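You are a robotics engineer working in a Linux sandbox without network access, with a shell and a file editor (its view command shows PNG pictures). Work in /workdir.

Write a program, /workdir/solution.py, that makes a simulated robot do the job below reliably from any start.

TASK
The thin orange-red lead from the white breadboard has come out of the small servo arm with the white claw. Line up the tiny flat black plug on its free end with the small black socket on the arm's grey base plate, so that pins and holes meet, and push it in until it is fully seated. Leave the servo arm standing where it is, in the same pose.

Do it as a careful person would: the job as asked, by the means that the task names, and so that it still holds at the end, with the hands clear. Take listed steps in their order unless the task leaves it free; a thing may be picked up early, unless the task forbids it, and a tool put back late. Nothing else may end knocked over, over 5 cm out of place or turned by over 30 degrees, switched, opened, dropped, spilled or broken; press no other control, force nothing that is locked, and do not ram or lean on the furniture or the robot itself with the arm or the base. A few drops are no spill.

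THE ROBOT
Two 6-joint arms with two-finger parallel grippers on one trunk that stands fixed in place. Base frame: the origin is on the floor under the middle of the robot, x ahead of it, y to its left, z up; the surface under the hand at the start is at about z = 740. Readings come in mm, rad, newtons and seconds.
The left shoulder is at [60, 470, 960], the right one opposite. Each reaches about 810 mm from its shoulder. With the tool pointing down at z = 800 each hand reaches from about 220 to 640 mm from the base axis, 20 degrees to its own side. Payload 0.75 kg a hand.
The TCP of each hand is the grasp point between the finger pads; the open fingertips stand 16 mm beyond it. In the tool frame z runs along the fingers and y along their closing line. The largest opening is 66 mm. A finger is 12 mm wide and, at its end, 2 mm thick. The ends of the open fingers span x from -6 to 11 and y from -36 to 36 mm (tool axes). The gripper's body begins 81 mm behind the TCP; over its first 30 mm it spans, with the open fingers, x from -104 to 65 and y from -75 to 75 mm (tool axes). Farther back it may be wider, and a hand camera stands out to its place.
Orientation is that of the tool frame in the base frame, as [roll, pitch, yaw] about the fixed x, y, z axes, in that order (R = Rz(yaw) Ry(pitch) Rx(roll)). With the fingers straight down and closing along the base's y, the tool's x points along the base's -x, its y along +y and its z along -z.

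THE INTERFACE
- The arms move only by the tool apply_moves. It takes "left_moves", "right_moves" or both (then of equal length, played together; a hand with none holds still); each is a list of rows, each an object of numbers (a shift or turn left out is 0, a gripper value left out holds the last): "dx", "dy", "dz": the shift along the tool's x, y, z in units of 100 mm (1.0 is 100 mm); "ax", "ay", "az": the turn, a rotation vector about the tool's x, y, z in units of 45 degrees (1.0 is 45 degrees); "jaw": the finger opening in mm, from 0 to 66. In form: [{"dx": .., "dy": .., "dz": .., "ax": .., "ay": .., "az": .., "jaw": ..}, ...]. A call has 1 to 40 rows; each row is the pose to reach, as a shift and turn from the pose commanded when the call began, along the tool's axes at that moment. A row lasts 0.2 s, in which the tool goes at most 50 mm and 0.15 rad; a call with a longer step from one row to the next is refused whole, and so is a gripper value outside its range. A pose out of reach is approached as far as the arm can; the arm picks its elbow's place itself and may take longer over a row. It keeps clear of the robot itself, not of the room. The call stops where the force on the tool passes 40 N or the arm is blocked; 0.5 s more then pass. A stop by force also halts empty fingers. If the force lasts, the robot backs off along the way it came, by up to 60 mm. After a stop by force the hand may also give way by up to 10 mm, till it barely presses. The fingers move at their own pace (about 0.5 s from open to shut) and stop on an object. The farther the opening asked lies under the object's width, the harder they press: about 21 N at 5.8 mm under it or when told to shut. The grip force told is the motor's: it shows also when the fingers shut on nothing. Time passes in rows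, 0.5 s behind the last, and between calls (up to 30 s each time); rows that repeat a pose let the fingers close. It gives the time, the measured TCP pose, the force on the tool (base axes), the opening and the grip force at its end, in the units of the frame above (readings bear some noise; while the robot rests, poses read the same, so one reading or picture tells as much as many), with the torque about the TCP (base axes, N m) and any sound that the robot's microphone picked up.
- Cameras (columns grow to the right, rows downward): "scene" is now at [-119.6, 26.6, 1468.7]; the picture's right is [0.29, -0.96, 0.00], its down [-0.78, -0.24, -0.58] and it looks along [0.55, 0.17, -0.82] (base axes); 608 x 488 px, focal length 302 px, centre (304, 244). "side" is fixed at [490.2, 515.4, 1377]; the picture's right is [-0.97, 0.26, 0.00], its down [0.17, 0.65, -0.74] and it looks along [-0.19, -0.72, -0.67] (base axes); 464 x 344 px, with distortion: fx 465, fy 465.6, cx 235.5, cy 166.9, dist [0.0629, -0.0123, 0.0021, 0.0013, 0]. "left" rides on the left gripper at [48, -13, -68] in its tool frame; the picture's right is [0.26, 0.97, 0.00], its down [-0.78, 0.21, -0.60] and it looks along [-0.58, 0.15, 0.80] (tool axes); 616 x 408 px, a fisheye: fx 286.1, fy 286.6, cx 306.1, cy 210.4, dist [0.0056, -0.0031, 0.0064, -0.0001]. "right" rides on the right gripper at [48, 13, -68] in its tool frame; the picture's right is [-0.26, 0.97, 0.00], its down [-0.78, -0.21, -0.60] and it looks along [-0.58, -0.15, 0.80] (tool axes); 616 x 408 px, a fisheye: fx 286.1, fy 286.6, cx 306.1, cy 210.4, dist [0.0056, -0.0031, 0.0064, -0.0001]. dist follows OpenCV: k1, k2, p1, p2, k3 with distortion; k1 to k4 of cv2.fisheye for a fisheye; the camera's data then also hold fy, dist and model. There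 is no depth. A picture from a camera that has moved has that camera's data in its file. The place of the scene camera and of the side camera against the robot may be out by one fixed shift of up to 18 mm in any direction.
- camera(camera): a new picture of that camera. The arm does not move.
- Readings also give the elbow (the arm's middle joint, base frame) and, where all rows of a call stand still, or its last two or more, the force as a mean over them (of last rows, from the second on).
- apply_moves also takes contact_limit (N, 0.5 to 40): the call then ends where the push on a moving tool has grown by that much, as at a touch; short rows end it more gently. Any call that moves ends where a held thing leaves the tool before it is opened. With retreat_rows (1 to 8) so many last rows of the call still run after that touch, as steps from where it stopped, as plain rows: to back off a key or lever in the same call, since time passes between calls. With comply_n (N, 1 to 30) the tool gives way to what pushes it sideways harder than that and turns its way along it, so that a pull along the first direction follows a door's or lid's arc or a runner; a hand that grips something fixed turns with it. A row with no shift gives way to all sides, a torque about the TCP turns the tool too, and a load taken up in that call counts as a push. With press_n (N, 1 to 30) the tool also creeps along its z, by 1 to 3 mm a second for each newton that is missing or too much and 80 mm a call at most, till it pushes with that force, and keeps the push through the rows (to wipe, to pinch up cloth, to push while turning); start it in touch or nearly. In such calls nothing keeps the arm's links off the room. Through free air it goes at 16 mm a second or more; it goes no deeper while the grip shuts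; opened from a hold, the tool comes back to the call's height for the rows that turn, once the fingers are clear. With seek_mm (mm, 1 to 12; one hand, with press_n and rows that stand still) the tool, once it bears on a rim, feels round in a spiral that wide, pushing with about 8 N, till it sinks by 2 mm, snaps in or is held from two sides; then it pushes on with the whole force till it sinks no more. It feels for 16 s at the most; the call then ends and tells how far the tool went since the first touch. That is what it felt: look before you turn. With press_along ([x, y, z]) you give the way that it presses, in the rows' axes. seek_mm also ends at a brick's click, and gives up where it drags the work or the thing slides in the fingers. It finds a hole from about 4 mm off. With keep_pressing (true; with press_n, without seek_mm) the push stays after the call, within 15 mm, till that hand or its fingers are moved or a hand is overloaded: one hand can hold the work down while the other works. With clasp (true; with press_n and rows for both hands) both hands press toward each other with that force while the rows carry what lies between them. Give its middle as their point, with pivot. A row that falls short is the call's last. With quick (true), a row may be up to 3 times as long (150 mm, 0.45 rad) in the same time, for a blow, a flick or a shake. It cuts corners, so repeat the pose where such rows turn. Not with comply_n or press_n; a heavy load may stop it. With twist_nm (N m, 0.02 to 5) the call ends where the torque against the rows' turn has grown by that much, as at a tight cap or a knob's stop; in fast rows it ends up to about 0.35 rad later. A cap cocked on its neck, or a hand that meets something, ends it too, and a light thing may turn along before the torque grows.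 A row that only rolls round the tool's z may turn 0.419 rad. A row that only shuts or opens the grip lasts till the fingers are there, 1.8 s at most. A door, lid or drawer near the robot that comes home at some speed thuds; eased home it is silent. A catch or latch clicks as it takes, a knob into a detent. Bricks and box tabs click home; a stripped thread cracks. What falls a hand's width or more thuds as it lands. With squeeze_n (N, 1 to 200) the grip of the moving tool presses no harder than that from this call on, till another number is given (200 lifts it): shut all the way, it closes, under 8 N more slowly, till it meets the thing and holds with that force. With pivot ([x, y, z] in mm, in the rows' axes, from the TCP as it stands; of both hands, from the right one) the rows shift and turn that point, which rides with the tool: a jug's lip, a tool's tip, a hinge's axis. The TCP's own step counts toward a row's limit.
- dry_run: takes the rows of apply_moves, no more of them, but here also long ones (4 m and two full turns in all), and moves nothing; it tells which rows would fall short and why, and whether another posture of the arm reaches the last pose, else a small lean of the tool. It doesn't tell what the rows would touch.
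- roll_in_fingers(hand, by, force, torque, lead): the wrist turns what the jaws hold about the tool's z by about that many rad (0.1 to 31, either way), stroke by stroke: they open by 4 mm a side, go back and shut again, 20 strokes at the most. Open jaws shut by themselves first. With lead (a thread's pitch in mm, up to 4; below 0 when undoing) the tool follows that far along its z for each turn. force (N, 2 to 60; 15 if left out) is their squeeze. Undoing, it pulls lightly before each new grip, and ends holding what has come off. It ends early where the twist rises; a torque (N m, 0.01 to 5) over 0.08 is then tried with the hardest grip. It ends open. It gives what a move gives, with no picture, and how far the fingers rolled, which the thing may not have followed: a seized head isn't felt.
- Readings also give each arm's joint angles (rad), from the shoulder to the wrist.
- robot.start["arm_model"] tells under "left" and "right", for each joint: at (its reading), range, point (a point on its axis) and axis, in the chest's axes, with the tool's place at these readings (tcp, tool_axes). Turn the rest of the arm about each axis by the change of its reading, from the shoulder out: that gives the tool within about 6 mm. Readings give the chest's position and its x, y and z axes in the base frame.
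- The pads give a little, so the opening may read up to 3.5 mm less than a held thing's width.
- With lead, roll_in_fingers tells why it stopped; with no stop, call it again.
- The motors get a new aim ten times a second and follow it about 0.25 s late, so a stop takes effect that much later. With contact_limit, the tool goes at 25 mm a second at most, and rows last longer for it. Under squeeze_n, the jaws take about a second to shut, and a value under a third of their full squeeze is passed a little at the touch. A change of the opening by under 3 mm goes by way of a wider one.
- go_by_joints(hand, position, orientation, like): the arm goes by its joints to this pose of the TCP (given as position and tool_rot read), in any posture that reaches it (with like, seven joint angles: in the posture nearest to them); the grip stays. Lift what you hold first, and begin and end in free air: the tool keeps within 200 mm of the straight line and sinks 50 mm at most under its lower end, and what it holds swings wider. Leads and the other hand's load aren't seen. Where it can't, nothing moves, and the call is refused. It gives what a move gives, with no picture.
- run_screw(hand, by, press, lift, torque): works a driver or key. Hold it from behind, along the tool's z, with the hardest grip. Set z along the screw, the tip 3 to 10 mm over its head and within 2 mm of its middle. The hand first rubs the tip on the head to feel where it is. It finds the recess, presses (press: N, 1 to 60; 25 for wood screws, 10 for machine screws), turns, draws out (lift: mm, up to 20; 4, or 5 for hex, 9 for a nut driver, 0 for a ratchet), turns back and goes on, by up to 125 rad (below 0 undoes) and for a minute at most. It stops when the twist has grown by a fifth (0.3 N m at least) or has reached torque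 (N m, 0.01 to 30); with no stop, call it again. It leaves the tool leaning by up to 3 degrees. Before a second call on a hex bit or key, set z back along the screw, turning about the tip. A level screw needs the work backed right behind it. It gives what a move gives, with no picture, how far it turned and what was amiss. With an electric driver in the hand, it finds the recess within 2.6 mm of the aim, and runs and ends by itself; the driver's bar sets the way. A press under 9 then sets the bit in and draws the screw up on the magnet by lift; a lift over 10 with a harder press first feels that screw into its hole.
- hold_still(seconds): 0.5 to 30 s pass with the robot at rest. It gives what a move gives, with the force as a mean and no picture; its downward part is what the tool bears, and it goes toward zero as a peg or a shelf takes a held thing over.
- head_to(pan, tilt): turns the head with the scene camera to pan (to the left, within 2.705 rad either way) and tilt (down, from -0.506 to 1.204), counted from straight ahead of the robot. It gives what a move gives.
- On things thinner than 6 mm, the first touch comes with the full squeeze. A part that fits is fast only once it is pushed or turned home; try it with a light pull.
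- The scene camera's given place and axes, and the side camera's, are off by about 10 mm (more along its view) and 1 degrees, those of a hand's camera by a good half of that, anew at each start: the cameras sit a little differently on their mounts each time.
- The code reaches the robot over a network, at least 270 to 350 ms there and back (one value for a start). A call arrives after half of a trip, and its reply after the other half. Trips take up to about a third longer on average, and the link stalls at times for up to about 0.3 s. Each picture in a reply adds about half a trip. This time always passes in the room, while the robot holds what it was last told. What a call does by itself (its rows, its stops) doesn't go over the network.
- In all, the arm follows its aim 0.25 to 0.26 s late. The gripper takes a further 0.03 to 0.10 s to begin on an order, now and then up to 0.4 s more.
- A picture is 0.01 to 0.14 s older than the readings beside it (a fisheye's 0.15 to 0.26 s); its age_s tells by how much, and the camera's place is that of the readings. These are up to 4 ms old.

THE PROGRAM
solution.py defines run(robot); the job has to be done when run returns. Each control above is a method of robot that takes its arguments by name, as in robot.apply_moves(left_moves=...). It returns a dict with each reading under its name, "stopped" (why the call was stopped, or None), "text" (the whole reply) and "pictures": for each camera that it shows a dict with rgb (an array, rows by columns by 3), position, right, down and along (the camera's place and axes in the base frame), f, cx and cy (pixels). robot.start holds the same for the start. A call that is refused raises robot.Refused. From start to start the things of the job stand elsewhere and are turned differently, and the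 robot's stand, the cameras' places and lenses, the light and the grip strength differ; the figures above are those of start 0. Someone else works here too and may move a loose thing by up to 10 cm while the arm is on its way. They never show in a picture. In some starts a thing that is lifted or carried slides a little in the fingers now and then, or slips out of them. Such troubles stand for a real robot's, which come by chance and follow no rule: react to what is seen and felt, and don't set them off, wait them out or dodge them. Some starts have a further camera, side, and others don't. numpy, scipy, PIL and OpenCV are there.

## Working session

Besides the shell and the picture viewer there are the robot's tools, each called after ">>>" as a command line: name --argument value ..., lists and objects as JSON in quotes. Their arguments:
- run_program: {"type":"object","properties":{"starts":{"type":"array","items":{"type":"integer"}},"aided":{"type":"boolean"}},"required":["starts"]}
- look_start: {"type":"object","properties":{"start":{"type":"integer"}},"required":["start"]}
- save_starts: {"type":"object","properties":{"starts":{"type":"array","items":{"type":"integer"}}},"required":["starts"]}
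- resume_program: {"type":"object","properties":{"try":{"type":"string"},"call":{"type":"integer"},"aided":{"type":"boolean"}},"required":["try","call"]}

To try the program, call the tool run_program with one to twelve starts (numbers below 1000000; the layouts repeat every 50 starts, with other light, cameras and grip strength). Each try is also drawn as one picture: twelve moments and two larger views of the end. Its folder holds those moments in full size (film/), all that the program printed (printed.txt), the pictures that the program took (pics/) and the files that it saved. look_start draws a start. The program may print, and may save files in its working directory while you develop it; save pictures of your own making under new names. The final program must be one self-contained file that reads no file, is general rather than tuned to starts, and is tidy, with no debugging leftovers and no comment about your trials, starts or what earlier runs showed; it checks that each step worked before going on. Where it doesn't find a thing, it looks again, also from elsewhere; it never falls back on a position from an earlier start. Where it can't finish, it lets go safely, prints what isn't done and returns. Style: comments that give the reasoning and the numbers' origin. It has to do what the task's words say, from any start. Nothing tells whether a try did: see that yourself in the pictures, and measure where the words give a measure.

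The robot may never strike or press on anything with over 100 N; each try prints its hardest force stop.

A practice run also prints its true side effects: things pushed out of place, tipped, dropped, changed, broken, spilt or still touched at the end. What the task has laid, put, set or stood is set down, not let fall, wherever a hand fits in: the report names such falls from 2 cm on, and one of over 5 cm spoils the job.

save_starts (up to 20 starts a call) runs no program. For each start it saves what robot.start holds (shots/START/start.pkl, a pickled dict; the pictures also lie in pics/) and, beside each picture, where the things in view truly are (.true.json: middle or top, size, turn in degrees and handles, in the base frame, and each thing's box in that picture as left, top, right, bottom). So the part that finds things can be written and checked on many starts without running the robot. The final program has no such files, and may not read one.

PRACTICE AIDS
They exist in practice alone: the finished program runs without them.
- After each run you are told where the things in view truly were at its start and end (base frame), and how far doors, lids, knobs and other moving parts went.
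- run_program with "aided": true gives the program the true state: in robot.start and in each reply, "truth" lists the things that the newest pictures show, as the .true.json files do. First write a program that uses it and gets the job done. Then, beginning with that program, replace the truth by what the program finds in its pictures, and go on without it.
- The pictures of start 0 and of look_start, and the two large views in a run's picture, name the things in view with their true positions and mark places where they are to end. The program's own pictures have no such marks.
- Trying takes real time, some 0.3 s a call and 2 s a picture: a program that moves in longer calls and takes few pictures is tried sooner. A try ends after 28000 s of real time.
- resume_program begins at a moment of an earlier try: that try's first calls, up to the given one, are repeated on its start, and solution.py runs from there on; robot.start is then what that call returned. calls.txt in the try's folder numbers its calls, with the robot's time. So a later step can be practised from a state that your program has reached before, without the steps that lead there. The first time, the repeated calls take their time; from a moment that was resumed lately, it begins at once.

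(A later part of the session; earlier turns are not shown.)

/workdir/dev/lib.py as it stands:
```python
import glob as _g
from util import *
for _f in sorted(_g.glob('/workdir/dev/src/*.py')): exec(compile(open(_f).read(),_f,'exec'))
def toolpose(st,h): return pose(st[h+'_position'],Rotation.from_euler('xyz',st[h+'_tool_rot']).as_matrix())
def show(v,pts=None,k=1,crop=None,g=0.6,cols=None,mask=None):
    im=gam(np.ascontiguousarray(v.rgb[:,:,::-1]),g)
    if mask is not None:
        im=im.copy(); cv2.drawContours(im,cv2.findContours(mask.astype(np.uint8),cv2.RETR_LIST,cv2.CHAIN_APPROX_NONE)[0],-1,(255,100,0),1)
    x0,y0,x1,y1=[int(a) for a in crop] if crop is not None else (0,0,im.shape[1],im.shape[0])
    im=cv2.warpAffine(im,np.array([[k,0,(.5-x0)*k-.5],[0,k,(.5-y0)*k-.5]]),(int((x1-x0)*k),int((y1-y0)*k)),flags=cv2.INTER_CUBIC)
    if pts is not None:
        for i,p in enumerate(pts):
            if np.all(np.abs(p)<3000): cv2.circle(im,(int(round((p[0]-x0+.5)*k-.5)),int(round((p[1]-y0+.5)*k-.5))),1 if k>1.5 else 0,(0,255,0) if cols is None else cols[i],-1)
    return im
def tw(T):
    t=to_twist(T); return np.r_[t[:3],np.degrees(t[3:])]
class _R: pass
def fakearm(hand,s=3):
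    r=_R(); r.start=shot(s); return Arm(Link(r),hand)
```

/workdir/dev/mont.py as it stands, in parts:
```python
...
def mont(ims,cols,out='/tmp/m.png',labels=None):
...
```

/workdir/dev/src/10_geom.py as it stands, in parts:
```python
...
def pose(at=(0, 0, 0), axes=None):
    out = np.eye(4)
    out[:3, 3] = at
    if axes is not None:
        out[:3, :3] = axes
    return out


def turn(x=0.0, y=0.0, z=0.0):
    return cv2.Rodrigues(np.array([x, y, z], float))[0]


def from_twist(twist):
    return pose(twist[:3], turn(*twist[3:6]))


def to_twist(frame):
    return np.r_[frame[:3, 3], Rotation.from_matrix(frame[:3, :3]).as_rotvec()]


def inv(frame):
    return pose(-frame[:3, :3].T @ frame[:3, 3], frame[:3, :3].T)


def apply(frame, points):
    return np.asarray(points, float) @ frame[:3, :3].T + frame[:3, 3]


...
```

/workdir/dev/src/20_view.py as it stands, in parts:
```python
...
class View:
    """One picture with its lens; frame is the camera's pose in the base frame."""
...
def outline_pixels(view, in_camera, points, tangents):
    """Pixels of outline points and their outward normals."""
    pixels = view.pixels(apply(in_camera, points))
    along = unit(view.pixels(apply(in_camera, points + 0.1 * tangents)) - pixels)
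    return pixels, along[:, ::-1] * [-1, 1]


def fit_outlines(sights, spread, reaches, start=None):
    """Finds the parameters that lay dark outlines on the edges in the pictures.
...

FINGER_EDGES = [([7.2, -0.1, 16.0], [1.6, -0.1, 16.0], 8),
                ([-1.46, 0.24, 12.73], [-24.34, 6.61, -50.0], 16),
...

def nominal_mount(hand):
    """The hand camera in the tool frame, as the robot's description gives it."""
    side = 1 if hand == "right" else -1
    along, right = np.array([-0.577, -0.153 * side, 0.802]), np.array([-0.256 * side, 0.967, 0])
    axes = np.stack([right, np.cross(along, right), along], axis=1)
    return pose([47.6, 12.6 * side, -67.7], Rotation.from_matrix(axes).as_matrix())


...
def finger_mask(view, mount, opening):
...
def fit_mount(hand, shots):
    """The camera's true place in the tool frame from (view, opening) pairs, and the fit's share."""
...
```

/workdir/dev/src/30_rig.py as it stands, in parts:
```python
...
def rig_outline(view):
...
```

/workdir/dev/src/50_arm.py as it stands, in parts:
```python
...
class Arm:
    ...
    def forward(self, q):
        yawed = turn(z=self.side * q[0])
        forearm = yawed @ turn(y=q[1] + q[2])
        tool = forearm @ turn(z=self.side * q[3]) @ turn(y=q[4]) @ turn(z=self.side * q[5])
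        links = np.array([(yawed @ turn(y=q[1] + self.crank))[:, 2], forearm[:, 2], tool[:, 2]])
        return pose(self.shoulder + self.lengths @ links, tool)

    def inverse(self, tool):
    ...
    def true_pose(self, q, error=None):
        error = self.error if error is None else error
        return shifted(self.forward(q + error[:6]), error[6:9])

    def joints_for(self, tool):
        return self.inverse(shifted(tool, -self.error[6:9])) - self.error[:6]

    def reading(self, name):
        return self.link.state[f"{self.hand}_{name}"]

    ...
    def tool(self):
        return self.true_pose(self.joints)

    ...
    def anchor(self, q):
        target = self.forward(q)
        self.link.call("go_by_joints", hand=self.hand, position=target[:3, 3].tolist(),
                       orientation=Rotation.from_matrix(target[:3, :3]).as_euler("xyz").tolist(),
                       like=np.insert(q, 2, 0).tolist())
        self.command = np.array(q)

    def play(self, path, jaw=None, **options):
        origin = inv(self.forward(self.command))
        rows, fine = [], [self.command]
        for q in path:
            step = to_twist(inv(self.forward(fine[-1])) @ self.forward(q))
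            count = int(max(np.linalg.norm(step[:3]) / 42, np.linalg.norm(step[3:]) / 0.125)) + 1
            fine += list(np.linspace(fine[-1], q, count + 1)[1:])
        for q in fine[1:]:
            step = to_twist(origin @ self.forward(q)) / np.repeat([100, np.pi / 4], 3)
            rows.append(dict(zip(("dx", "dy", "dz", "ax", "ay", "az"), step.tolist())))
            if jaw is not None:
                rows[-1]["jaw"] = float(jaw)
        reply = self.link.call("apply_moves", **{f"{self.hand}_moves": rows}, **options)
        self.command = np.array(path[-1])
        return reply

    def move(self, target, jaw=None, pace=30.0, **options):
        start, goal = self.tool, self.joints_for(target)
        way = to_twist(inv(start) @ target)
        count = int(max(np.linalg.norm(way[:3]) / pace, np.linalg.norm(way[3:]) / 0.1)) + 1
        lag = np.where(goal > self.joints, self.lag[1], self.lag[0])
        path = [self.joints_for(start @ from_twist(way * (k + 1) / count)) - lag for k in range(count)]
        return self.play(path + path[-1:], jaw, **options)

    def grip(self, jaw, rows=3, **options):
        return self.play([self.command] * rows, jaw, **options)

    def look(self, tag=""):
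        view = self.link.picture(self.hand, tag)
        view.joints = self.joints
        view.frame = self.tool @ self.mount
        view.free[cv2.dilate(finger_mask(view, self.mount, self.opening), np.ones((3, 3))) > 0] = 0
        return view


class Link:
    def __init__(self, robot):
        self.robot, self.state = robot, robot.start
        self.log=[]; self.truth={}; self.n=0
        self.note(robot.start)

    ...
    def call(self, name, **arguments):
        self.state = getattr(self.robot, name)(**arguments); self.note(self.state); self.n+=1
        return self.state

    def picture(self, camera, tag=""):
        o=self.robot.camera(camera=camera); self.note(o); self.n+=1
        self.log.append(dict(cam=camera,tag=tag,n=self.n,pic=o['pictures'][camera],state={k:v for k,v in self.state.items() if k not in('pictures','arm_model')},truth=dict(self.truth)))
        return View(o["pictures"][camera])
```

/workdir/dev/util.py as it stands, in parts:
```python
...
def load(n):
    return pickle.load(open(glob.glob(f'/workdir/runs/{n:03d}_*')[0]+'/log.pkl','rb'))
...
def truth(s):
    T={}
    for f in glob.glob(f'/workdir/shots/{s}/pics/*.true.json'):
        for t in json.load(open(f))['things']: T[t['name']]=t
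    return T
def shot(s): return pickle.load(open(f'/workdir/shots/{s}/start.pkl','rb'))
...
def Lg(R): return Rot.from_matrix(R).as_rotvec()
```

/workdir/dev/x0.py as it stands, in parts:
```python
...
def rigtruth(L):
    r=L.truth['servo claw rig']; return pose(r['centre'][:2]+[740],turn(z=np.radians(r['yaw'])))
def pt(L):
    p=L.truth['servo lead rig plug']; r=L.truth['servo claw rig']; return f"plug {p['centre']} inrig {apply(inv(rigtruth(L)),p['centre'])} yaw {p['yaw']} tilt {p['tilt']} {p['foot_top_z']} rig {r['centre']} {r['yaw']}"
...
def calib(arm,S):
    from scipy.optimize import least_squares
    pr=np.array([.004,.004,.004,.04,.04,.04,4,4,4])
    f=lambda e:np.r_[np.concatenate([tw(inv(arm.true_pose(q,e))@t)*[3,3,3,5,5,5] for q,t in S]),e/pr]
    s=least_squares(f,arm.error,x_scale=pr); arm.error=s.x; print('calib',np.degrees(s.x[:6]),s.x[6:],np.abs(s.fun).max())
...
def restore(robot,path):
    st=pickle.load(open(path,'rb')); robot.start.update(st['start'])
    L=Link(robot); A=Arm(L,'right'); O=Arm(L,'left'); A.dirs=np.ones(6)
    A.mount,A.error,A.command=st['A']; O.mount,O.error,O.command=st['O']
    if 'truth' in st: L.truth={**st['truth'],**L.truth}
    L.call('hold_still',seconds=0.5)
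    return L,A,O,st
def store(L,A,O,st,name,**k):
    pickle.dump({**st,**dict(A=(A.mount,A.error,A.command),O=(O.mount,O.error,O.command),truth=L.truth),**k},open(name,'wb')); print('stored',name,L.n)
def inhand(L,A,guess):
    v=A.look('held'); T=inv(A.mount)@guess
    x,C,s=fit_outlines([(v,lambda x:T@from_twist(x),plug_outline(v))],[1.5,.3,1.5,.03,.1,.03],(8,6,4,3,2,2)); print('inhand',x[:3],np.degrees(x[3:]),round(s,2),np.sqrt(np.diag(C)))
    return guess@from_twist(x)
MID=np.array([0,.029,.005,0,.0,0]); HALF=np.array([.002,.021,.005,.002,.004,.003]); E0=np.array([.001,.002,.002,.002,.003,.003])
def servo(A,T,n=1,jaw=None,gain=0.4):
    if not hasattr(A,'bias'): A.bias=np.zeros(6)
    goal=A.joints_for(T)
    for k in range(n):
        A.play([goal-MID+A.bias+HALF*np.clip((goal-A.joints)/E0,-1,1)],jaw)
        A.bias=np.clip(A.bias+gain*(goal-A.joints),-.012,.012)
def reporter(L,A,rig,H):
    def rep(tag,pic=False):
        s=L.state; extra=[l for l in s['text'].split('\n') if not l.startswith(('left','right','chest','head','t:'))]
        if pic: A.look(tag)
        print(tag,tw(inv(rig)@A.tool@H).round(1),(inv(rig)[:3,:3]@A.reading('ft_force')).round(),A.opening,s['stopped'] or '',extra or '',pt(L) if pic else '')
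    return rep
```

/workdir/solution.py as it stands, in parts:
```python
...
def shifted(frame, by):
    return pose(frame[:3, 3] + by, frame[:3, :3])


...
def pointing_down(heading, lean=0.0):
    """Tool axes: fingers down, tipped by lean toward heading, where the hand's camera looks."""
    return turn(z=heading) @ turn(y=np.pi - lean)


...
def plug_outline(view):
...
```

```bash
cd /workdir/dev; cat > cal2.py <<'E'
from lib import *
import time
def data(run,s,hand='left'):
    log=pickle.load(open(f'/workdir/runs/{run}/log.pkl','rb')); A=fakearm(hand,s)
    A.mount,sh=fit_mount(hand,[(View(e['pic']),e['state'][hand+'_gripper_width']) for e in log if e['tag']=='finger' and e['cam']==hand])
    r=log[0]['truth']['servo claw rig']; rig=pose(r['centre'][:2]+[740],turn(z=np.radians(r['yaw']))); out=[];ims=[]
    for e in log:
        if e['tag']!='rig': continue
        A.link.state=e['state']; v=View(e['pic']); given=v.frame; v.frame=A.tool@A.mount
        v.free[cv2.dilate(finger_mask(v,A.mount,A.opening),np.ones((3,3)))>0]=0
        T0=inv(v.frame)@rig; best=None
        for st in ([0,0],[12,0],[-12,0],[0,12],[0,-12],[12,12],[-12,-12],[12,-12],[-12,12]):
            f=fit_outlines([(v,lambda x:T0@from_twist(x),rig_outline(v))],[15,15,15,.06,.06,.06],(20,15,10,7,5,3,2,2),start=st+[0,0,0,0])
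            if best is None or f[2]>best[2]: best=f
            if best[2]>0.75: break
        x,C,sh=best; out.append(dict(q=A.joints,inc=T0@from_twist(x),C=C,sh=sh,given=given,enc=np.delete(e['state'][hand+'_joint angles'],2)))
        t=rig@inv(out[-1]['inc'])@inv(A.mount); print(round(sh,2),A.joints,tw(inv(A.tool)@t))
        p,_=outline_pixels(v,out[-1]['inc'],*rig_outline(v)(out[-1]['inc'])); ims.append(show(v,p))
    mont(ims[:12],3)
    return dict(S=out,mount=A.mount,rig=rig,s=s,hand=hand)
if __name__=='__main__':
    pickle.dump([data('014_start8',8),data('014_start12',12)],open('cal2.pkl','wb'))
E
time python3 cal2.py
```

```text
0.93 [ 1.05  0.48  1.38 -0.07  0.88  0.43] [1.06 3.39 0.52 0.27 0.4  1.52]
0.95 [ 1.04  0.58  1.28 -0.08  0.91  0.51] [0.2  3.85 0.69 0.3  0.49 1.48]
0.95 [ 1.12  0.59  1.15 -0.2   1.14  0.45] [2.61 2.92 0.95 0.24 0.19 1.63]
0.93 [0.94 0.66 1.09 0.19 1.05 0.6 ] [-0.25  2.68 -0.66  0.35  0.48  1.33]
0.87 [ 0.78  0.63  1.21  0.45  1.03 -0.15] [ 0.02  1.34 -0.74  0.87  0.21  1.48]
0.88 [ 1.09  0.56  1.26 -0.29  1.02 -0.18] [2.71 0.82 1.34 0.55 0.34 1.33]
0.86 [ 1.02  0.63  1.14 -0.18  1.08 -0.44] [2.03 0.25 1.44 0.74 0.1  1.29]
0.87 [ 0.93  0.56  1.15  0.    1.15 -0.53] [ 1.62 -0.09  0.62  0.9   0.04  1.48]
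0.88 [ 0.98  0.66  0.94 -0.08  1.33 -0.45] [ 2.13 -0.3   0.8   0.61  0.04  1.47]
0.84 [ 0.94  0.73  0.83  0.01  1.41 -0.35] [ 2.38  0.24  1.07  0.74 -0.11  1.68]
0.95 [ 1.1   0.73  0.84 -0.2   1.43  0.05] [3.26 1.19 1.2  0.43 0.09 1.55]
0.98 [ 1.25  0.81  0.83 -0.45  1.39  0.35] [ 2.97  0.55  1.89 -0.11  0.43  1.41]
0.91 [ 1.17  0.49  1.41 -0.47  0.96  0.05] [3.68 1.16 1.44 0.38 0.35 1.38]
0.86 [ 0.95  0.47  1.51  0.05  0.68 -0.17] [0.87 2.05 0.66 0.59 0.45 1.16]
0.88 [ 0.7   0.56  1.3   0.44  1.02 -1.09] [-0.11  0.13 -1.12  0.86 -0.4   1.41]
0.85 [ 0.7   0.85  0.78  0.41  1.4  -0.84] [ 0.12 -0.05 -1.94  1.02 -0.15  1.6 ]
0.84 [ 1.03  0.63  1.02 -0.25  1.24 -0.86] [ 2.41 -2.32  1.4   0.68 -0.34  1.47]
0.86 [ 1.04  0.7   0.88 -0.3   1.3  -1.19] [ 0.66 -1.24  1.6   1.12 -0.33  1.71]
0.93 [ 1.31  0.75  1.16 -0.93  1.13 -0.86] [ 1.21 -4.59  2.49  0.79  0.25  1.26]
0.97 [ 1.1   1.02  0.36 -0.1   1.53  1.36] [-1.81  3.13  0.35 -0.42  0.53  1.75]
0.87 [0.93 1.01 0.38 0.19 1.4  1.81] [-3.57  2.09  0.14 -0.72  0.15  1.73]
0.82 [0.76 1.02 0.37 0.51 1.46 1.79] [-2.87  1.57 -0.88 -0.84  0.2   1.79]
0.88 [0.95 1.01 0.38 0.15 1.42 1.99] [-3.51  1.82  0.02 -0.77 -0.11  1.77]
0.89 [0.62 1.03 0.38 0.73 1.67 0.5 ] [-0.75  2.69 -2.26  0.41  1.02  2.01]
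0.78 [0.73 1.04 0.36 0.59 1.67 0.95] [-1.53  2.59 -1.52 -0.22  0.79  2.05]
0.93 [1.09 0.59 1.26 0.14 0.93 0.76] [-3.72  9.66 -3.12  0.16  2.55 -1.62]
0.94 [ 1.2   0.55  1.36 -0.16  0.86  0.71] [ 0.12 12.35 -0.36  0.09  2.62 -1.87]
0.93 [ 1.24  0.55  1.31 -0.34  1.03  0.01] [ 9.88  7.04  1.98  2.26  2.04 -1.49]
0.93 [ 1.17  0.59  1.25 -0.23  1.03 -0.26] [ 9.74  5.22  1.18  2.83  1.41 -1.56]
0.93 [ 1.08  0.49  1.31 -0.05  1.07 -0.36] [ 7.7   4.71 -1.34  2.96  1.1  -1.52]
0.94 [ 1.14  0.59  1.11 -0.12  1.26 -0.28] [ 7.65  4.78 -0.13  2.93  1.37 -1.11]
0.93 [ 1.19  0.58  1.14 -0.3   1.21 -0.67] [10.15 -0.42  2.21  3.4   0.11 -1.  ]
0.92 [ 1.19  0.64  1.03 -0.34  1.26 -1.02] [ 9.5  -5.02  3.68  2.94 -1.02 -0.61]
0.84 [ 0.92  0.7   1.02  0.2   1.21 -0.95] [ 6.94  0.71 -3.41  2.79 -1.28 -1.  ]
0.84 [ 0.84  0.67  1.16  0.42  1.16 -0.8 ] [ 3.56  2.53 -6.03  2.85 -0.82 -1.1 ]
0.87 [ 0.85  0.45  1.53  0.43  0.85 -0.99] [ 3.69  3.5  -4.65  2.6  -0.85 -1.83]
0.87 [ 0.81  0.81  0.83  0.33  1.38 -1.41] [ 4.81 -1.58 -5.24  2.05 -2.53 -0.7 ]
0.66 [ 1.02  0.73  0.96 -0.02  1.18 -1.42] [ 2.54 -7.98 -2.07  0.02  0.73 -1.04]
0.91 [ 1.12  0.82  0.76 -0.14  1.43 -0.65] [ 8.8   1.87  0.8   3.28 -0.16 -0.35]
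0.94 [ 1.24  0.69  0.95 -0.22  1.38  0.2 ] [ 6.24  8.51  1.6   2.13  2.58 -0.71]
0.9 [ 1.37  0.83  0.84 -0.46  1.44  0.48] [ 5.82 10.55  5.1   1.34  2.98 -0.26]
0.93 [ 1.33  0.5   1.42 -0.51  1.    0.22] [11.06  8.01  3.64  1.58  2.7  -1.54]
0.94 [0.97 0.74 0.96 0.27 1.27 0.09] [ 1.18  6.7  -4.66  2.35  1.94 -0.99]
0.87 [0.75 0.69 1.16 0.77 1.24 0.32] [ -1.96   0.83 -10.55   1.99   1.97  -0.87]
0.85 [0.67 0.78 1.06 0.89 1.37 0.29] [ -1.81  -2.03 -11.92   2.07   2.02  -0.57]
0.9 [0.93 0.66 1.   0.45 1.22 1.06] [-5.7   4.22 -6.43 -0.19  2.78 -0.87]
0.93 [1.04 0.76 0.92 0.22 1.14 1.43] [-8.73  5.82 -3.99 -1.18  2.36 -0.81]
0.97 [ 1.23  0.74  0.95 -0.15  1.14  1.56] [-9.14  8.85  0.3  -2.04  1.99 -1.12]
0.83 [0.88 0.65 1.11 0.56 1.02 1.72] [-7.44 -1.35 -6.11 -1.87  1.99 -1.25]
0.95 [1.09 0.62 1.2  0.1  0.81 2.09] [-12.33   0.13  -2.47  -2.31   0.45  -1.52]
0.9 [0.96 0.28 1.91 1.19 0.38 0.33] [-7.89 -1.47 -5.69  0.23  1.21 -2.79]
real	0m8.486s
user	0m8.197s
sys	0m0.285s
```

View /tmp/m.png

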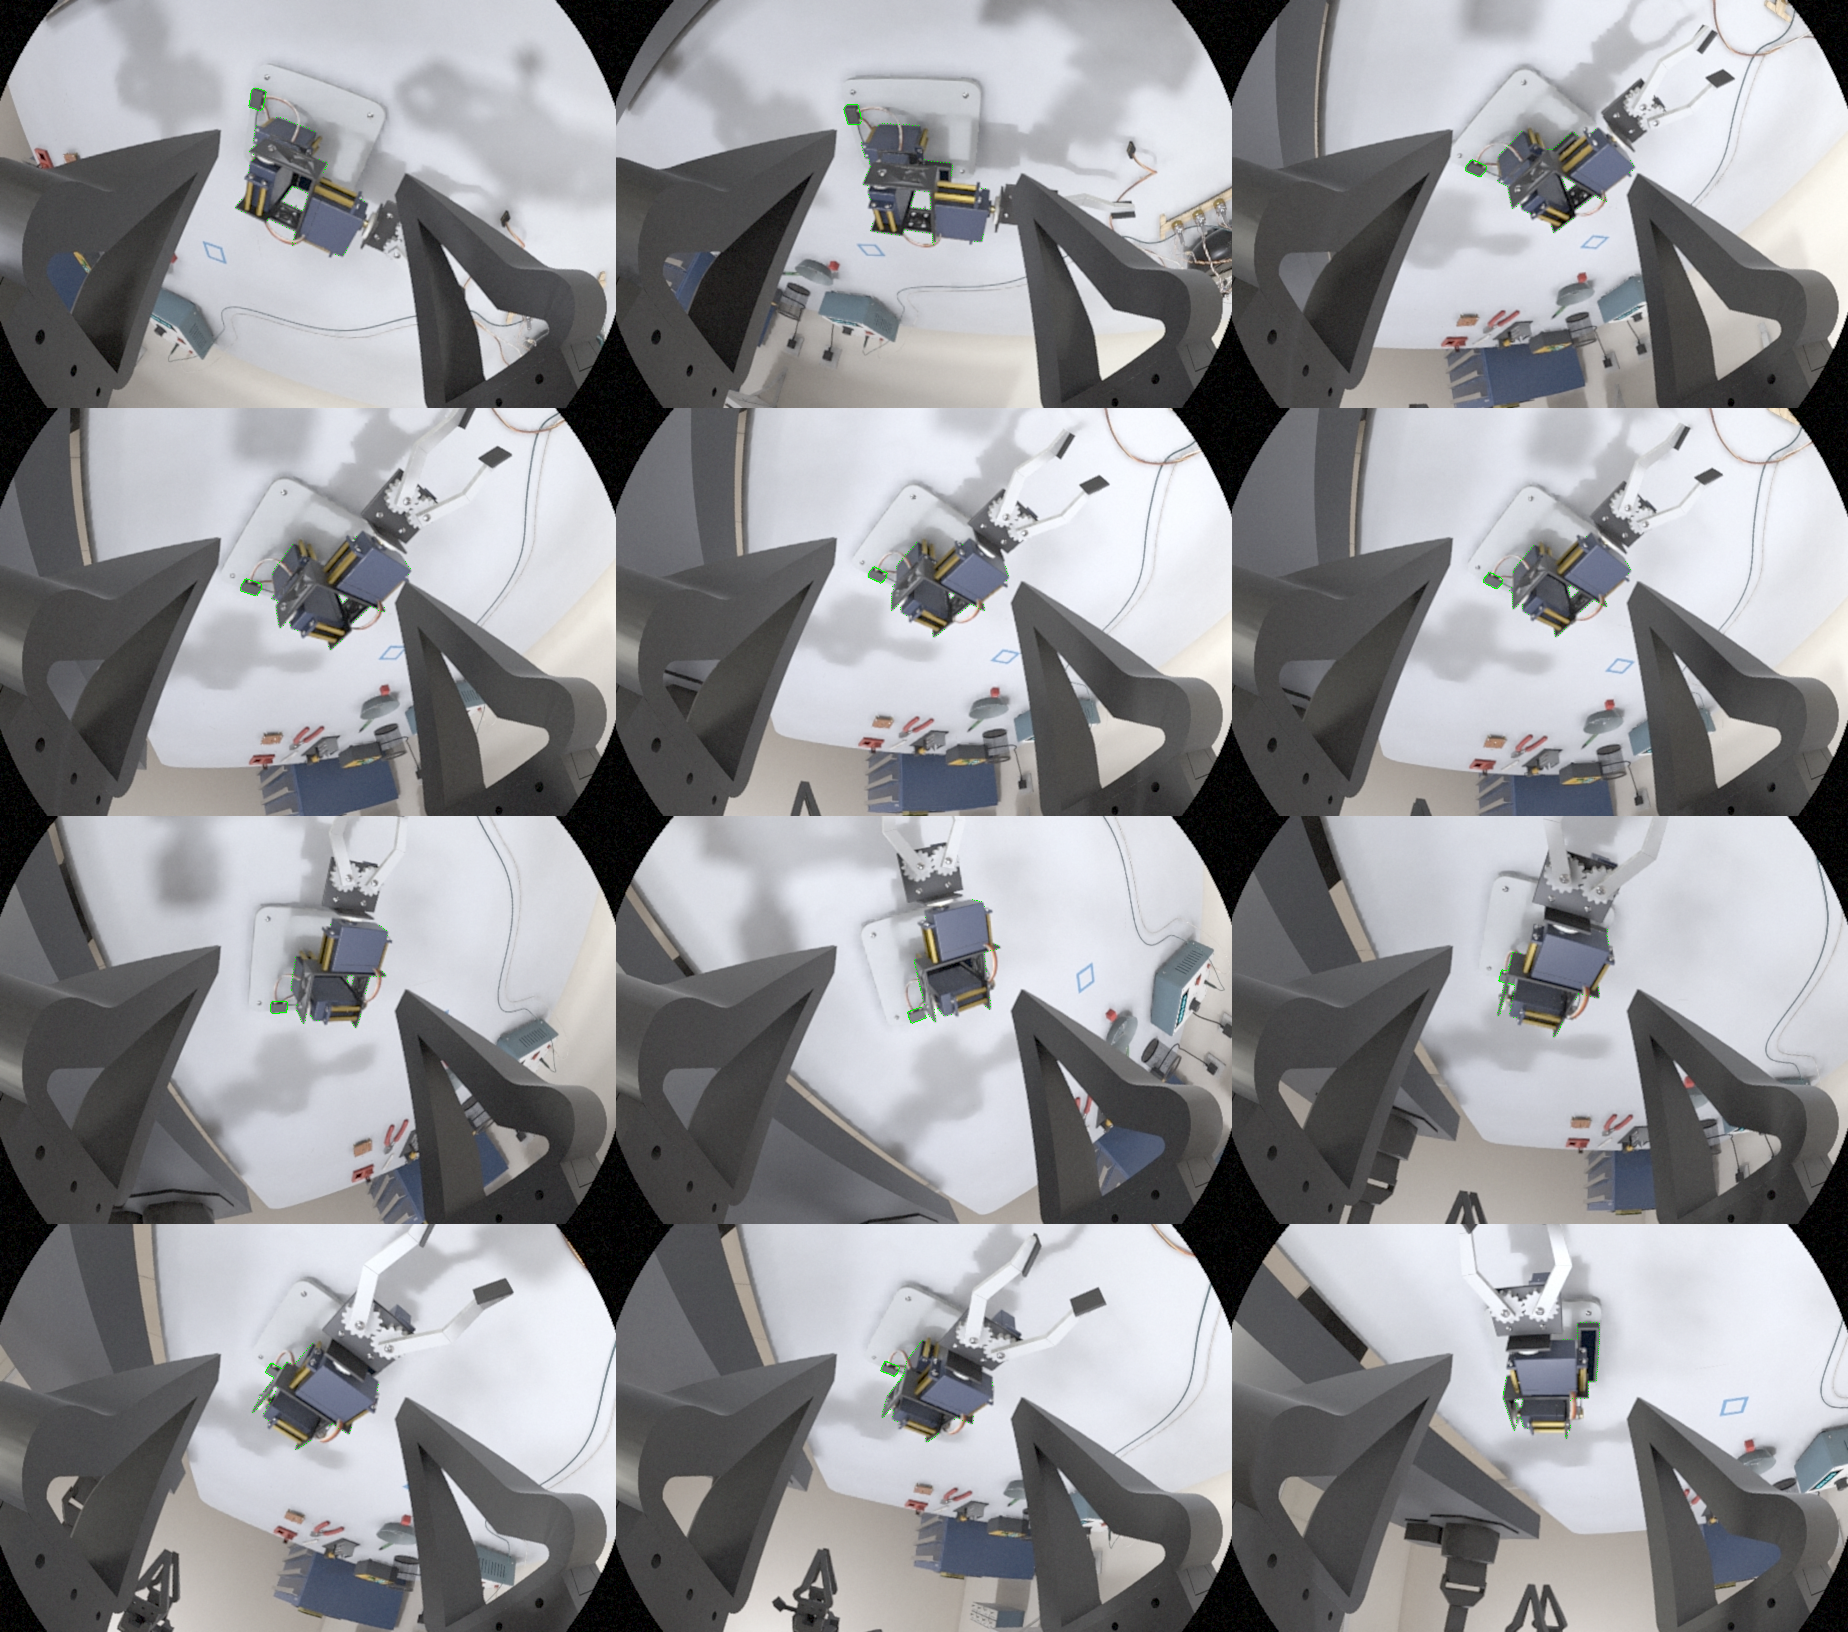

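```bash
cd /workdir/dev; cat > cal3.py <<'E'
from lib import *
from scipy.optimize import least_squares
for d in pickle.load(open('cal2.pkl','rb')):
    A=fakearm(d['hand'],d['s']); S=[s for s in d['S'] if s['sh']>0.75]; print('start',d['s'],A.shoulder,shot(d['s'])['chest axes'])
    def grav(q):
        def h(q):
            T=A.forward(q); w=T[:3,3]-200*T[:3,2]; e=A.lengths[0]*np.cos(q[1]+A.crank)
            return 0.9*apply(T,[-10,0,-120])[2]+0.5*w[2]+1.2*e
        return np.array([(h(q+1e-4*np.eye(6)[j])-h(q))/1e-4 for j in range(6)])*-0.01
    G=[grav(s['q']) for s in S]
    Q=[.02]*3+[.05]*3
    for name,pr in dict(joints=Q+[.4,.4,.01,1e-5,1e-5,.005]+[1e-5]*12, 
        rigxyz=Q+[9,9,9,1e-5,1e-5,.005]+[1e-5]*12, mount=Q+[.4,.4,.01,1e-5,1e-5,.005]+[2,2,2,.007,.007,.007]+[1e-5]*6,
        both=Q+[9,9,9,1e-5,1e-5,.005]+[2,2,2,.007,.007,.007]+[1e-5]*6,
        flex=Q+[.4,.4,.01,1e-5,1e-5,.005]+[2,2,2,.007,.007,.007]+[1e-5,.005,.005,.03,.03,.1],
        all=Q+[9,9,9,1e-5,1e-5,.005]+[2,2,2,.007,.007,.007]+[1e-5,.005,.005,.03,.03,.1]).items():
        pr=np.array(pr)
        def res(e): return np.array([to_twist(inv(d['rig']@from_twist(e[6:12]))@A.forward(s['q']+e[:6]+e[18:]*g)@from_twist(e[12:18])@d['mount']@s['inc']) for s,g in zip(S,G)])
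        W=[np.linalg.cholesky(np.linalg.inv(s['C']*4+np.diag([.2]*3+[.002]*3)**2)).T for s in S]
        r=least_squares(lambda u:np.r_[np.concatenate([w@r for w,r in zip(W,res(u*pr))]),u],np.zeros(24)); e=r.x*pr
        print(name,round(r.cost),'rms',np.sqrt((res(e)**2).mean(0))*[1,1,1,57,57,57],'q',e[:6]*57.3,'rig',e[6:9],'mount',e[12:18]*[1,1,1,57,57,57],'flex',e[19:]*57.3)
E
python3 cal3.py
```

```text
start 8 [ 60.  469.8 960. ] [[1.0, 0.0, 0.0], [0.0, 1.0, 0.0], [0.0, 0.0, 1.0]]
joints 402 rms [0.8  0.97 0.86 0.24 0.35 0.19] q [-0.39  0.45 -0.84  0.66  0.91 -2.45] rig [ 1.63  0.28 -0.  ] mount [-0.  0. -0. -0. -0.  0.] flex [ 0. -0.  0.  0.  0.]
rigxyz 386 rms [0.82 0.97 0.86 0.23 0.4  0.2 ] q [-0.73  0.7  -0.93  0.67  0.84 -2.49] rig [ 1.26  4.3  -2.16] mount [-0.  0. -0. -0. -0. -0.] flex [-0. -0. -0.  0.  0.]
mount 52 rms [0.27 0.27 0.37 0.17 0.24 0.11] q [-0.34  0.17 -0.32  0.65  0.9  -1.78] rig [ 0.23 -0.02  0.  ] mount [-1.21 -0.08  0.33  0.04 -0.22  0.03] flex [-0. -0. -0. -0.  0.]
both 49 rms [0.25 0.28 0.37 0.17 0.2  0.11] q [-0.07  0.   -0.3   0.65  0.95 -1.75] rig [ 0.69 -3.23  1.77] mount [-1.3  -0.14  0.19  0.02 -0.19  0.03] flex [ 0. -0. -0. -0.  0.]
flex 50 rms [0.25 0.27 0.36 0.16 0.24 0.12] q [-0.35  0.21  0.27  0.65  0.89 -1.79] rig [ 0.3  -0.01  0.  ] mount [-1.15 -0.11  0.23  0.04 -0.22  0.03] flex [-0.   -0.15 -0.05  0.09  0.84]
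all 41 rms [0.22 0.28 0.34 0.13 0.18 0.11] q [-0.08 -0.32  0.28  0.65  1.13 -1.76] rig [-0.25 -3.16  5.64] mount [-0.97 -0.2  -2.05  0.01 -0.2   0.03] flex [ 0.02 -0.13 -0.4  -0.29  1.82]
start 12 [ 60.2 470.  960. ] [[1.0, -0.0002, 0.0], [0.0002, 1.0, 0.0], [0.0, 0.0, 1.0]]
joints 407 rms [1.24 0.73 1.07 0.35 0.15 0.19] q [-1.46 -0.59  0.72  2.52  1.54 -0.77] rig [ 0.54  0.66 -0.  ] mount [-0.  0. -0. -0. -0.  0.] flex [ 0.  0. -0.  0.  0.]
rigxyz 376 rms [1.28 0.8  1.1  0.19 0.26 0.23] q [-0.98 -0.12  0.6   2.51  1.46 -0.75] rig [-2.99  4.68 -4.28] mount [-0.  0. -0. -0. -0.  0.] flex [ 0.  0. -0.  0.  0.]
mount 59 rms [0.39 0.34 0.37 0.15 0.15 0.18] q [-1.45 -0.44  0.55  2.55  1.76 -0.4 ] rig [ 0.54  0.74 -0.  ] mount [-1.55  0.03  0.17  0.08 -0.1   0.01] flex [ 0. -0. -0. -0. -0.]
both 48 rms [0.38 0.34 0.37 0.13 0.16 0.18] q [-0.58 -0.34  0.57  2.54  1.73 -0.34] rig [-5.92  8.18 -1.21] mount [-1.4   0.01  0.18  0.1  -0.14  0.01] flex [ 0. -0.  0. -0. -0.]
flex 55 rms [0.37 0.33 0.37 0.15 0.14 0.18] q [-1.45 -0.41  0.87  2.55  1.8  -0.43] rig [ 0.49  0.69 -0.  ] mount [-1.42  0.06 -0.51  0.09 -0.12  0.01] flex [ 0.01 -0.1  -0.19 -0.12 -0.85]
all 45 rms [0.37 0.29 0.34 0.15 0.15 0.18] q [-0.63 -0.95  0.86  2.56  1.8  -0.41] rig [-4.61  8.7   0.95] mount [-1.24  0.04 -1.    0.09 -0.15  0.01] flex [ 0.03 -0.01 -0.1  -0.28 -1.15]
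```

```bash
cd /workdir/dev; python3 - <<'E'
from lib import *
A=fakearm('right')
D=[(d[2][-1],d[3],d[5],d[6]) for d in load(8)]+[(d[1],d[2],d[5],d[6]) for d in load(9)]
for back in (0,100,130,160,200):
    X=[];Y=[]
    for c,q,F,M in D:
        f=lambda q:A.forward(q)@pose([0,0,-back]); T=f(q); J=[]
        for j in range(6):
            T2=f(q+1e-5*np.eye(6)[j]); J.append(np.r_[(T2[:3,3]-T[:3,3])/1e-2,Lg(T2[:3,:3]@T[:3,:3].T)/1e-5])
        Y.append(np.array(J)@np.r_[F,M]); X.append(c-q)
    X=np.array(X);Y=np.array(Y)
    print(back,'K',np.array([-np.polyfit(X[:,j],Y[:,j],1)[0] for j in range(6)]),'corr',np.array([np.corrcoef(X[:,j],Y[:,j])[0,1] for j in range(6)]),'range',np.percentile(np.abs(Y),97,axis=0))
E
```

```text
0 K [ 93.91  69.14 135.24   8.86 -30.16   1.82] corr [-0.55 -0.57 -0.25 -0.13  0.08 -0.17] range [0.75 3.83 5.69 0.3  4.16 0.08]
100 K [ 93.22 104.53  91.     4.27 -11.3    1.82] corr [-0.55 -0.92 -0.25 -0.1   0.06 -0.17] range [0.76 3.62 3.7  0.17 1.98 0.08]
130 K [ 93.01 115.15  77.72   2.89  -5.64   1.82] corr [-0.55 -0.96 -0.25 -0.07  0.05 -0.17] range [0.75 3.79 3.07 0.15 1.46 0.08]
160 K [ 92.8  125.77  64.45   1.51   0.02   1.82] corr [-0.55 -0.98 -0.25 -0.04 -0.   -0.17] range [0.75 3.95 2.63 0.13 0.98 0.08]
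200 K [ 92.52 139.93  46.75  -0.33   7.57   1.82] corr [-0.55 -0.97 -0.23  0.01 -0.12 -0.17] range [0.75 4.31 2.18 0.12 0.48 0.08]
```

```bash
cd /workdir/dev; cat > jit.py <<'E'
from lib import *
A=fakearm('right')
D=[(d[2][-1],d[3],d[5],d[6]) for d in load(8)]+[(d[1],d[2],d[5],d[6]) for d in load(9)]
Y=[]
for c,q,F,M in D:
    f=lambda q:A.forward(q)@pose([0,0,-200]); T=f(q); J=[]
    for j in range(6):
        T2=f(q+1e-5*np.eye(6)[j]); J.append(np.r_[(T2[:3,3]-T[:3,3])/1e-2,Lg(T2[:3,:3]@T[:3,:3].T)/1e-5])
    Y.append(-np.array(J)@np.r_[F,M])
Y=np.array(Y)
def rq(x,s): return np.round(x/s)*s
def test(name,g):
    X=np.array([A.inverse(g(A.forward(c)))-q for c,q,F,M in D])
    print(name,'corr',np.array([np.corrcoef(X[:,j],Y[:,j])[0,1] for j in range(6)]),'K',np.array([np.polyfit(X[:,j],Y[:,j],1)[0] for j in range(6)]))
if __name__=='__main__':
  for ps in (1e-6,1):
    for s in (1e-6,.01,np.radians(.5)):
        test(f'eul {ps} {s:.4f}',lambda T:pose(rq(T[:3,3],ps),Rot.from_euler('xyz',rq(Rot.from_matrix(T[:3,:3]).as_euler('xyz'),s)).as_matrix()))
        test(f'rv {ps} {s:.4f}',lambda T:pose(rq(T[:3,3],ps),Rot.from_rotvec(rq(Rot.from_matrix(T[:3,:3]).as_rotvec(),s)).as_matrix()))
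        test(f'mat {ps} {s:.4f}',lambda T:pose(rq(T[:3,3],ps),Rot.from_matrix(rq(T[:3,:3],s)).as_matrix()))
  for d,y in list(zip(load(9),Y[109:]))[14:]: print(d[0],y)
E
python3 jit.py
```

```text
eul 1e-06 0.0000 corr [ 0.55  0.97  0.23 -0.01  0.12  0.17] K [ 92.52 139.93  46.75  -0.33   7.57   1.82]
rv 1e-06 0.0000 corr [ 0.55  0.97  0.23 -0.01  0.12  0.17] K [ 92.52 139.93  46.75  -0.33   7.57   1.82]
mat 1e-06 0.0000 corr [ 0.55  0.97  0.23 -0.01  0.12  0.17] K [ 92.52 139.93  46.75  -0.33   7.57   1.82]
eul 1e-06 0.0100 corr [ 0.45  0.96  0.22 -0.01  0.12  0.14] K [ 69.26 140.17  41.72  -0.21   5.95   1.08]
rv 1e-06 0.0100 corr [0.51 0.96 0.22 0.03 0.05 0.09] K [ 82.74 136.07  34.81   0.8    2.37   0.78]
mat 1e-06 0.0100 corr [0.55 0.97 0.25 0.02 0.16 0.24] K [ 85.27 142.11  52.34   0.36   9.23   1.76]
eul 1e-06 0.0087 corr [0.52 0.96 0.22 0.   0.12 0.15] K [ 77.39 143.15  42.84   0.04   6.65   1.24]
rv 1e-06 0.0087 corr [0.5  0.97 0.22 0.06 0.08 0.13] K [ 77.53 137.79  40.65   1.45   4.2    1.05]
mat 1e-06 0.0087 corr [ 0.51  0.97  0.22 -0.07  0.18  0.18] K [ 81.86 143.47  47.56  -1.8   10.13   1.6 ]
eul 1 0.0000 corr [ 0.53  0.96  0.19 -0.01  0.13  0.17] K [ 89.38 138.2   37.41  -0.27   7.64   1.76]
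rv 1 0.0000 corr [ 0.53  0.96  0.19 -0.01  0.12  0.17] K [ 89.37 138.2   37.4   -0.27   7.64   1.76]
mat 1 0.0000 corr [ 0.53  0.96  0.19 -0.01  0.12  0.17] K [ 89.37 138.2   37.4   -0.27   7.64   1.76]
eul 1 0.0100 corr [ 0.45  0.96  0.19 -0.01  0.12  0.14] K [ 67.66 139.19  37.03  -0.2    6.18   1.08]
rv 1 0.0100 corr [0.49 0.96 0.2  0.04 0.05 0.09] K [ 77.66 134.61  30.81   0.82   2.53   0.75]
mat 1 0.0100 corr [0.53 0.96 0.21 0.02 0.16 0.23] K [ 80.88 140.69  44.03   0.38   9.3    1.68]
eul 1 0.0087 corr [0.5  0.96 0.18 0.   0.12 0.15] K [ 73.83 141.43  34.42   0.06   6.59   1.19]
rv 1 0.0087 corr [0.49 0.96 0.19 0.06 0.08 0.13] K [ 75.9  136.24  34.55   1.49   4.41   1.03]
mat 1 0.0087 corr [ 0.5   0.96  0.18 -0.07  0.18  0.18] K [ 78.42 141.73  37.46  -1.78  10.02   1.6 ]
zero [-0.34 -3.16 -0.   -0.03  0.14  0.04]
zero [ 0.75 -3.11  0.02 -0.02  0.13  0.03]
j0 [ 0.21 -1.9  -0.26 -0.05  0.12 -0.01]
j0 [ 0.81 -2.65 -0.1   0.    0.08  0.03]
j0 [-0.15 -2.    0.18 -0.04  0.07  0.02]
j0 [ 0.2  -2.7  -0.07 -0.06 -0.05  0.01]
j0 [ 0.5  -2.31  0.19 -0.07 -0.25  0.02]
j0 [ 0.25 -2.54  0.67 -0.06 -0.34  0.01]
j0 [ 0.35 -2.59  1.31 -0.08 -0.4  -0.01]
j0 [ 0.42 -2.25  1.22 -0.07 -0.38 -0.03]
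j0 [ 0.55 -2.66  1.6   0.03 -0.44 -0.04]
j0 [ 0.31 -3.3   1.18  0.08 -0.49  0.02]
j0 [ 0.18 -3.31  1.36  0.07 -0.47  0.03]
j0 [ 0.57 -2.98  1.42  0.05 -0.43  0.01]
j0 [ 0.22 -2.4  -0.75 -0.05  0.44 -0.04]
j0 [ 0.3  -2.08 -1.59 -0.02  0.34  0.03]
j0 [ 0.41 -2.13 -0.96 -0.05  0.32  0.03]
j0 [ 0.71 -2.14 -0.22 -0.04  0.13  0.03]
hold [ 0.18 -1.91 -0.92 -0.04  0.29 -0.04]
hold [ 0.03 -1.93 -0.86 -0.02  0.24  0.02]
hold [ 0.29 -2.   -1.   -0.07  0.25 -0.  ]
j1 [-0.02 -2.11  1.64 -0.03 -0.48  0.01]
j1 [ 0.1  -0.47 -1.48 -0.06  0.4   0.02]
j1 [ 0.32 -0.41  1.04 -0.05 -0.46 -0.02]
j1 [ 0.18  0.88 -1.88 -0.03  0.45 -0.01]
j1 [ 0.15  0.35  0.03  0.02 -0.29  0.05]
j1 [ 0.38  1.99 -1.32 -0.03  0.16 -0.02]
j1 [-0.23  1.74  0.3  -0.02 -0.43  0.02]
j1 [-0.08  2.5  -1.34  0.08  0.4   0.01]
j1 [-0.2   2.56 -0.74  0.09 -0.12  0.04]
j1 [ 0.17  2.57 -0.33 -0.05 -0.28  0.01]
j1 [-0.15  2.45 -1.93  0.07  0.43  0.04]
j1 [-0.17  2.39  0.24  0.09 -0.2   0.04]
j1 [ 0.1   2.51  0.59  0.06 -0.02  0.01]
j1 [ 0.5   1.89  0.37 -0.04  0.17 -0.03]
j1 [-0.24  2.22  0.61  0.1  -0.24  0.05]
j1 [ 0.46  2.33  1.67  0.05 -0.46  0.02]
hold [ 0.04  1.88  1.51  0.04 -0.42 -0.01]
hold [ 0.14  2.6   1.59  0.07 -0.38  0.02]
hold [-0.18  2.09  1.32  0.05 -0.37  0.01]
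j2 [ 0.17  2.34 -0.89 -0.04  0.42  0.02]
j2 [ 0.08  2.5  -0.71 -0.01  0.21 -0.02]
j2 [-0.3   1.74  0.45  0.01 -0.03 -0.  ]
j2 [-0.38  1.44  1.23 -0.02 -0.22  0.03]
j2 [ 0.02  0.91  1.63  0.03 -0.45  0.02]
j2 [ 0.22  1.76  0.46 -0.07 -0.09  0.02]
j2 [ 0.19  0.91  1.58 -0.08 -0.47  0.01]
j2 [-0.01  0.98  1.65 -0.04 -0.37  0.01]
j2 [-0.22  1.26  1.33  0.1   0.08  0.02]
j2 [-0.25  1.26  1.81  0.08 -0.15  0.04]
j2 [ 0.02  0.7   1.56  0.04 -0.43 -0.01]
j2 [ 0.73  2.1  -0.25 -0.08  0.34 -0.01]
j2 [-0.26  2.25  0.47 -0.04 -0.05  0.01]
j2 [-0.07  1.62  0.74  0.1   0.15  0.06]
j2 [ 0.76  1.3   1.66  0.04 -0.14 -0.  ]
j2 [ 0.14  0.7   1.53  0.08 -0.19  0.01]
hold [ 0.22  0.28  1.15  0.07 -0.34  0.02]
hold [-0.11  0.91  1.41  0.1  -0.27  0.01]
hold [ 0.1   0.8   1.19  0.07 -0.25 -0.  ]
j4 [ 0.03  0.84  1.11  0.04 -0.2   0.03]
j4 [ 0.11  1.04  0.09 -0.09  0.47 -0.02]
j4 [-0.22  0.72 -0.23 -0.07  0.41  0.01]
j4 [ 0.2   1.46 -0.5   0.04  0.43  0.  ]
j4 [ 0.31  1.25 -0.42  0.06  0.45 -0.  ]
j4 [ 0.47  1.54 -0.22  0.05  0.41 -0.01]
j4 [ 0.27  0.36  1.55  0.07 -0.04  0.04]
j4 [-0.81  1.15 -0.63  0.07  0.44  0.02]
j4 [-0.16  0.81 -0.83  0.04  0.45 -0.01]
j4 [-0.08  0.89 -0.83 -0.1   0.46 -0.04]
j4 [-0.2   0.42  0.99 -0.04  0.08  0.02]
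j4 [-0.1   0.65 -0.43 -0.09  0.34  0.01]
j4 [-0.45  0.87 -0.22 -0.05  0.3   0.01]
j4 [ 0.23 -0.07  1.61 -0.04 -0.14  0.02]
j4 [-0.59 -0.39  0.5  -0.04  0.06 -0.03]
j4 [-0.19  0.09  0.69 -0.01  0.14 -0.01]
hold [ 0.11 -0.02  0.3  -0.06  0.12 -0.06]
hold [ 0.08  0.43  0.68 -0.01  0.12 -0.02]
hold [ 0.13  0.35 -0.79 -0.01  0.39  0.  ]
```

```bash
cd /workdir/dev; python3 - <<'E'
s=open('src/20_view.py').read()
old=s[s.index("FINGER_EDGES = "):s.index("def nominal_mount")]
new='''FINGER_EDGES = [([5.9, -0.1, 16.0], [0.3, -0.1, 16.0], 8),
                ([-2.76, 0.24, 12.73], [-25.64, 6.61, -50.0], 16),
                ([15.45, 17.73, -20.0], [8.58, 3.14, 14.0], 12)]
FINGER_BLADE = np.array([[8.2, 0, 16], [-1.6, 0, 16], [8.2, 2.3, 16], [-1.6, 2.3, 16],
                         [-32.3, 8.5, -68], [-32.3, 30, -68], [19.7, 5.8, -42], [19.7, 27, -42]])
FINGER_ROOT = np.array([[x, y, z] for y in (6.0, 34.0) for x, z in
                        ((19, -40), (26, -44), (30, -50), (31, -58), (24, -75), (-32, -75))])
FINGERTIP = np.array([3.3, 0.0, 16.0])


'''
open('src/20_view.py','w').write(s.replace(old,new))
s=open('src/50_arm.py').read()
s=s.replace("return shifted(self.forward(q + error[:6]), error[6:9])","return self.forward(q + error[:6]) @ pose(error[6:9])").replace("self.inverse(shifted(tool, -self.error[6:9]))","self.inverse(tool @ pose(-self.error[6:9]))")
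s=s.replace("        self.command = np.array(path[-1])\n","        self.command = np.array(path[-1])\n        self.link.moves.append((self.hand,np.array(fine),self.joints,self.reading('ft_force'),self.reading('wrist_torque')))\n").replace("self.log=[];","self.log=[]; self.moves=[];")
open('src/50_arm.py','w').write(s)
s=open('x0.py').read()
s=s.replace("pr=np.array([.004,.004,.004,.04,.04,.04,4,4,4])","pr=np.array([.015,.015,.015,.04,.04,.04,.5,.5,1.5])")
s=s.replace("L=Link(robot); A=Arm(L,'right'); O=Arm(L,'left'); A.dirs=np.ones(6)","L=Link(robot); h=st.get('hand','right'); A=Arm(L,h); O=Arm(L,'left' if h=='right' else 'right')")
s=s.replace("truth=L.truth),**k}","truth=L.truth,hand=A.hand),**k}")
s=s.replace("def servo(A,T,n=1,jaw=None,gain=0.4):","""KJ=np.array([135,135,135,25,55,10.])
def push(A,F):
    q=A.joints; f=lambda q:apply(A.forward(q),FINGERTIP)
    return np.array([(f(q+1e-5*e)-f(q))@F/1e-2 for e in np.eye(6)])/KJ
def servo(A,T,n=1,jaw=None,gain=0.3,F=(0,0,0)):""").replace("A.play([goal-MID+A.bias+HALF*np.clip((goal-A.joints)/E0,-1,1)],jaw)","p=push(A,np.array(F)); A.play([goal+p-MID+A.bias+HALF*np.clip((goal+p-A.joints)/E0,-1,1)],jaw)")
open('x0.py','w').write(s)
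E
cat > x7.py <<'E'
def run(robot):
    L=Link(robot); A=Arm(L,'left'); O=Arm(L,'right'); rig=rigtruth(L)
    st=dict(start={k:robot.start[k] for k in('arm_model','chest position')})
    try:
        O.anchor(O.inverse(pose([300,-330,980],pointing_down(0)))); A.anchor(A.inverse(pose([300,250,950],pointing_down(0))))
        sh=[]
        for j in(30,66): A.grip(j); sh.append((L.picture(A.hand,'finger'),A.opening))
        A.mount,s=fit_mount(A.hand,sh); print('mount',s)
        A.error[:6]=np.radians([-0.34,0.17,-0.32,0.65,0.9,-1.78])
        p=L.truth['servo lead rig plug']; plug=pose(p['centre'],turn(z=np.radians(p['yaw']-180)))
        G=pose([0,0,-1],pointing_down(0,0.5))@pose(-FINGERTIP); V=[]
        for d,a in (([-25,25,50],1.2),([0,15,40],0.5),([0,0,30],0)):
            A.move(shifted(plug@pose(axes=turn(z=a))@G,d),pace=25,jaw=40); v=A.look('plug'); V.append((v,lambda x,T=inv(v.frame)@plug:T@from_twist(x),plug_outline(v)))
        x,C,s=fit_outlines(V,[3,3,3,.1,.1,.1],(8,6,4,3,2,2)); print('plug',x[:3],np.degrees(x[3:]),s,np.sqrt(np.diag(C)))
        plug=plug@from_twist(x); L.call('hold_still',seconds=.5); store(L,A,O,st,'state0.pkl',plug=plug)
        G=pose([0,0,-1],pointing_down(0,0.6))@pose(-FINGERTIP)
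        A.move(shifted(plug@G,[0,0,3]),pace=5,jaw=24); servo(A,plug@G,4); A.look('pre'); print(pt(L),tw(inv(plug@G)@A.tool))
        A.grip(0,5); H=inv(A.tool)@plug; H[1,3]=0
        A.move(shifted(plug@G,[0,0,30]),pace=10); H=inhand(L,A,H)
        A.move(rig@pose([-52,21,36])@inv(H),pace=10); inhand(L,A,H); reporter(L,A,rig,H)('hover'); print(pt(L))
        L.call('hold_still',seconds=.5); store(L,A,O,st,'state.pkl',plug=plug,H=H); rep=reporter(L,A,rig,H)
        for z in (32,29,27,25,24,23,22):
            servo(A,rig@pose([-52,21,z])@inv(H)); rep(z,z==22)
        for f in (1,2,3,4,6,8,10,12,14):
            servo(A,rig@pose([-52,21,21.5])@inv(H),gain=0,F=[0,0,-f]); rep(f'F{f}',1)
            if 'heard' in L.state['text']: print({k:v for k,v in L.state.items() if not k.startswith(('left','right','truth','text'))}); break
    finally: pickle.dump(L.log,open('log.pkl','wb')); pickle.dump(L.moves,open('moves.pkl','wb'))
E
cat src/*.py x0.py x7.py > ../solution.py
```

```text
(no output)
```

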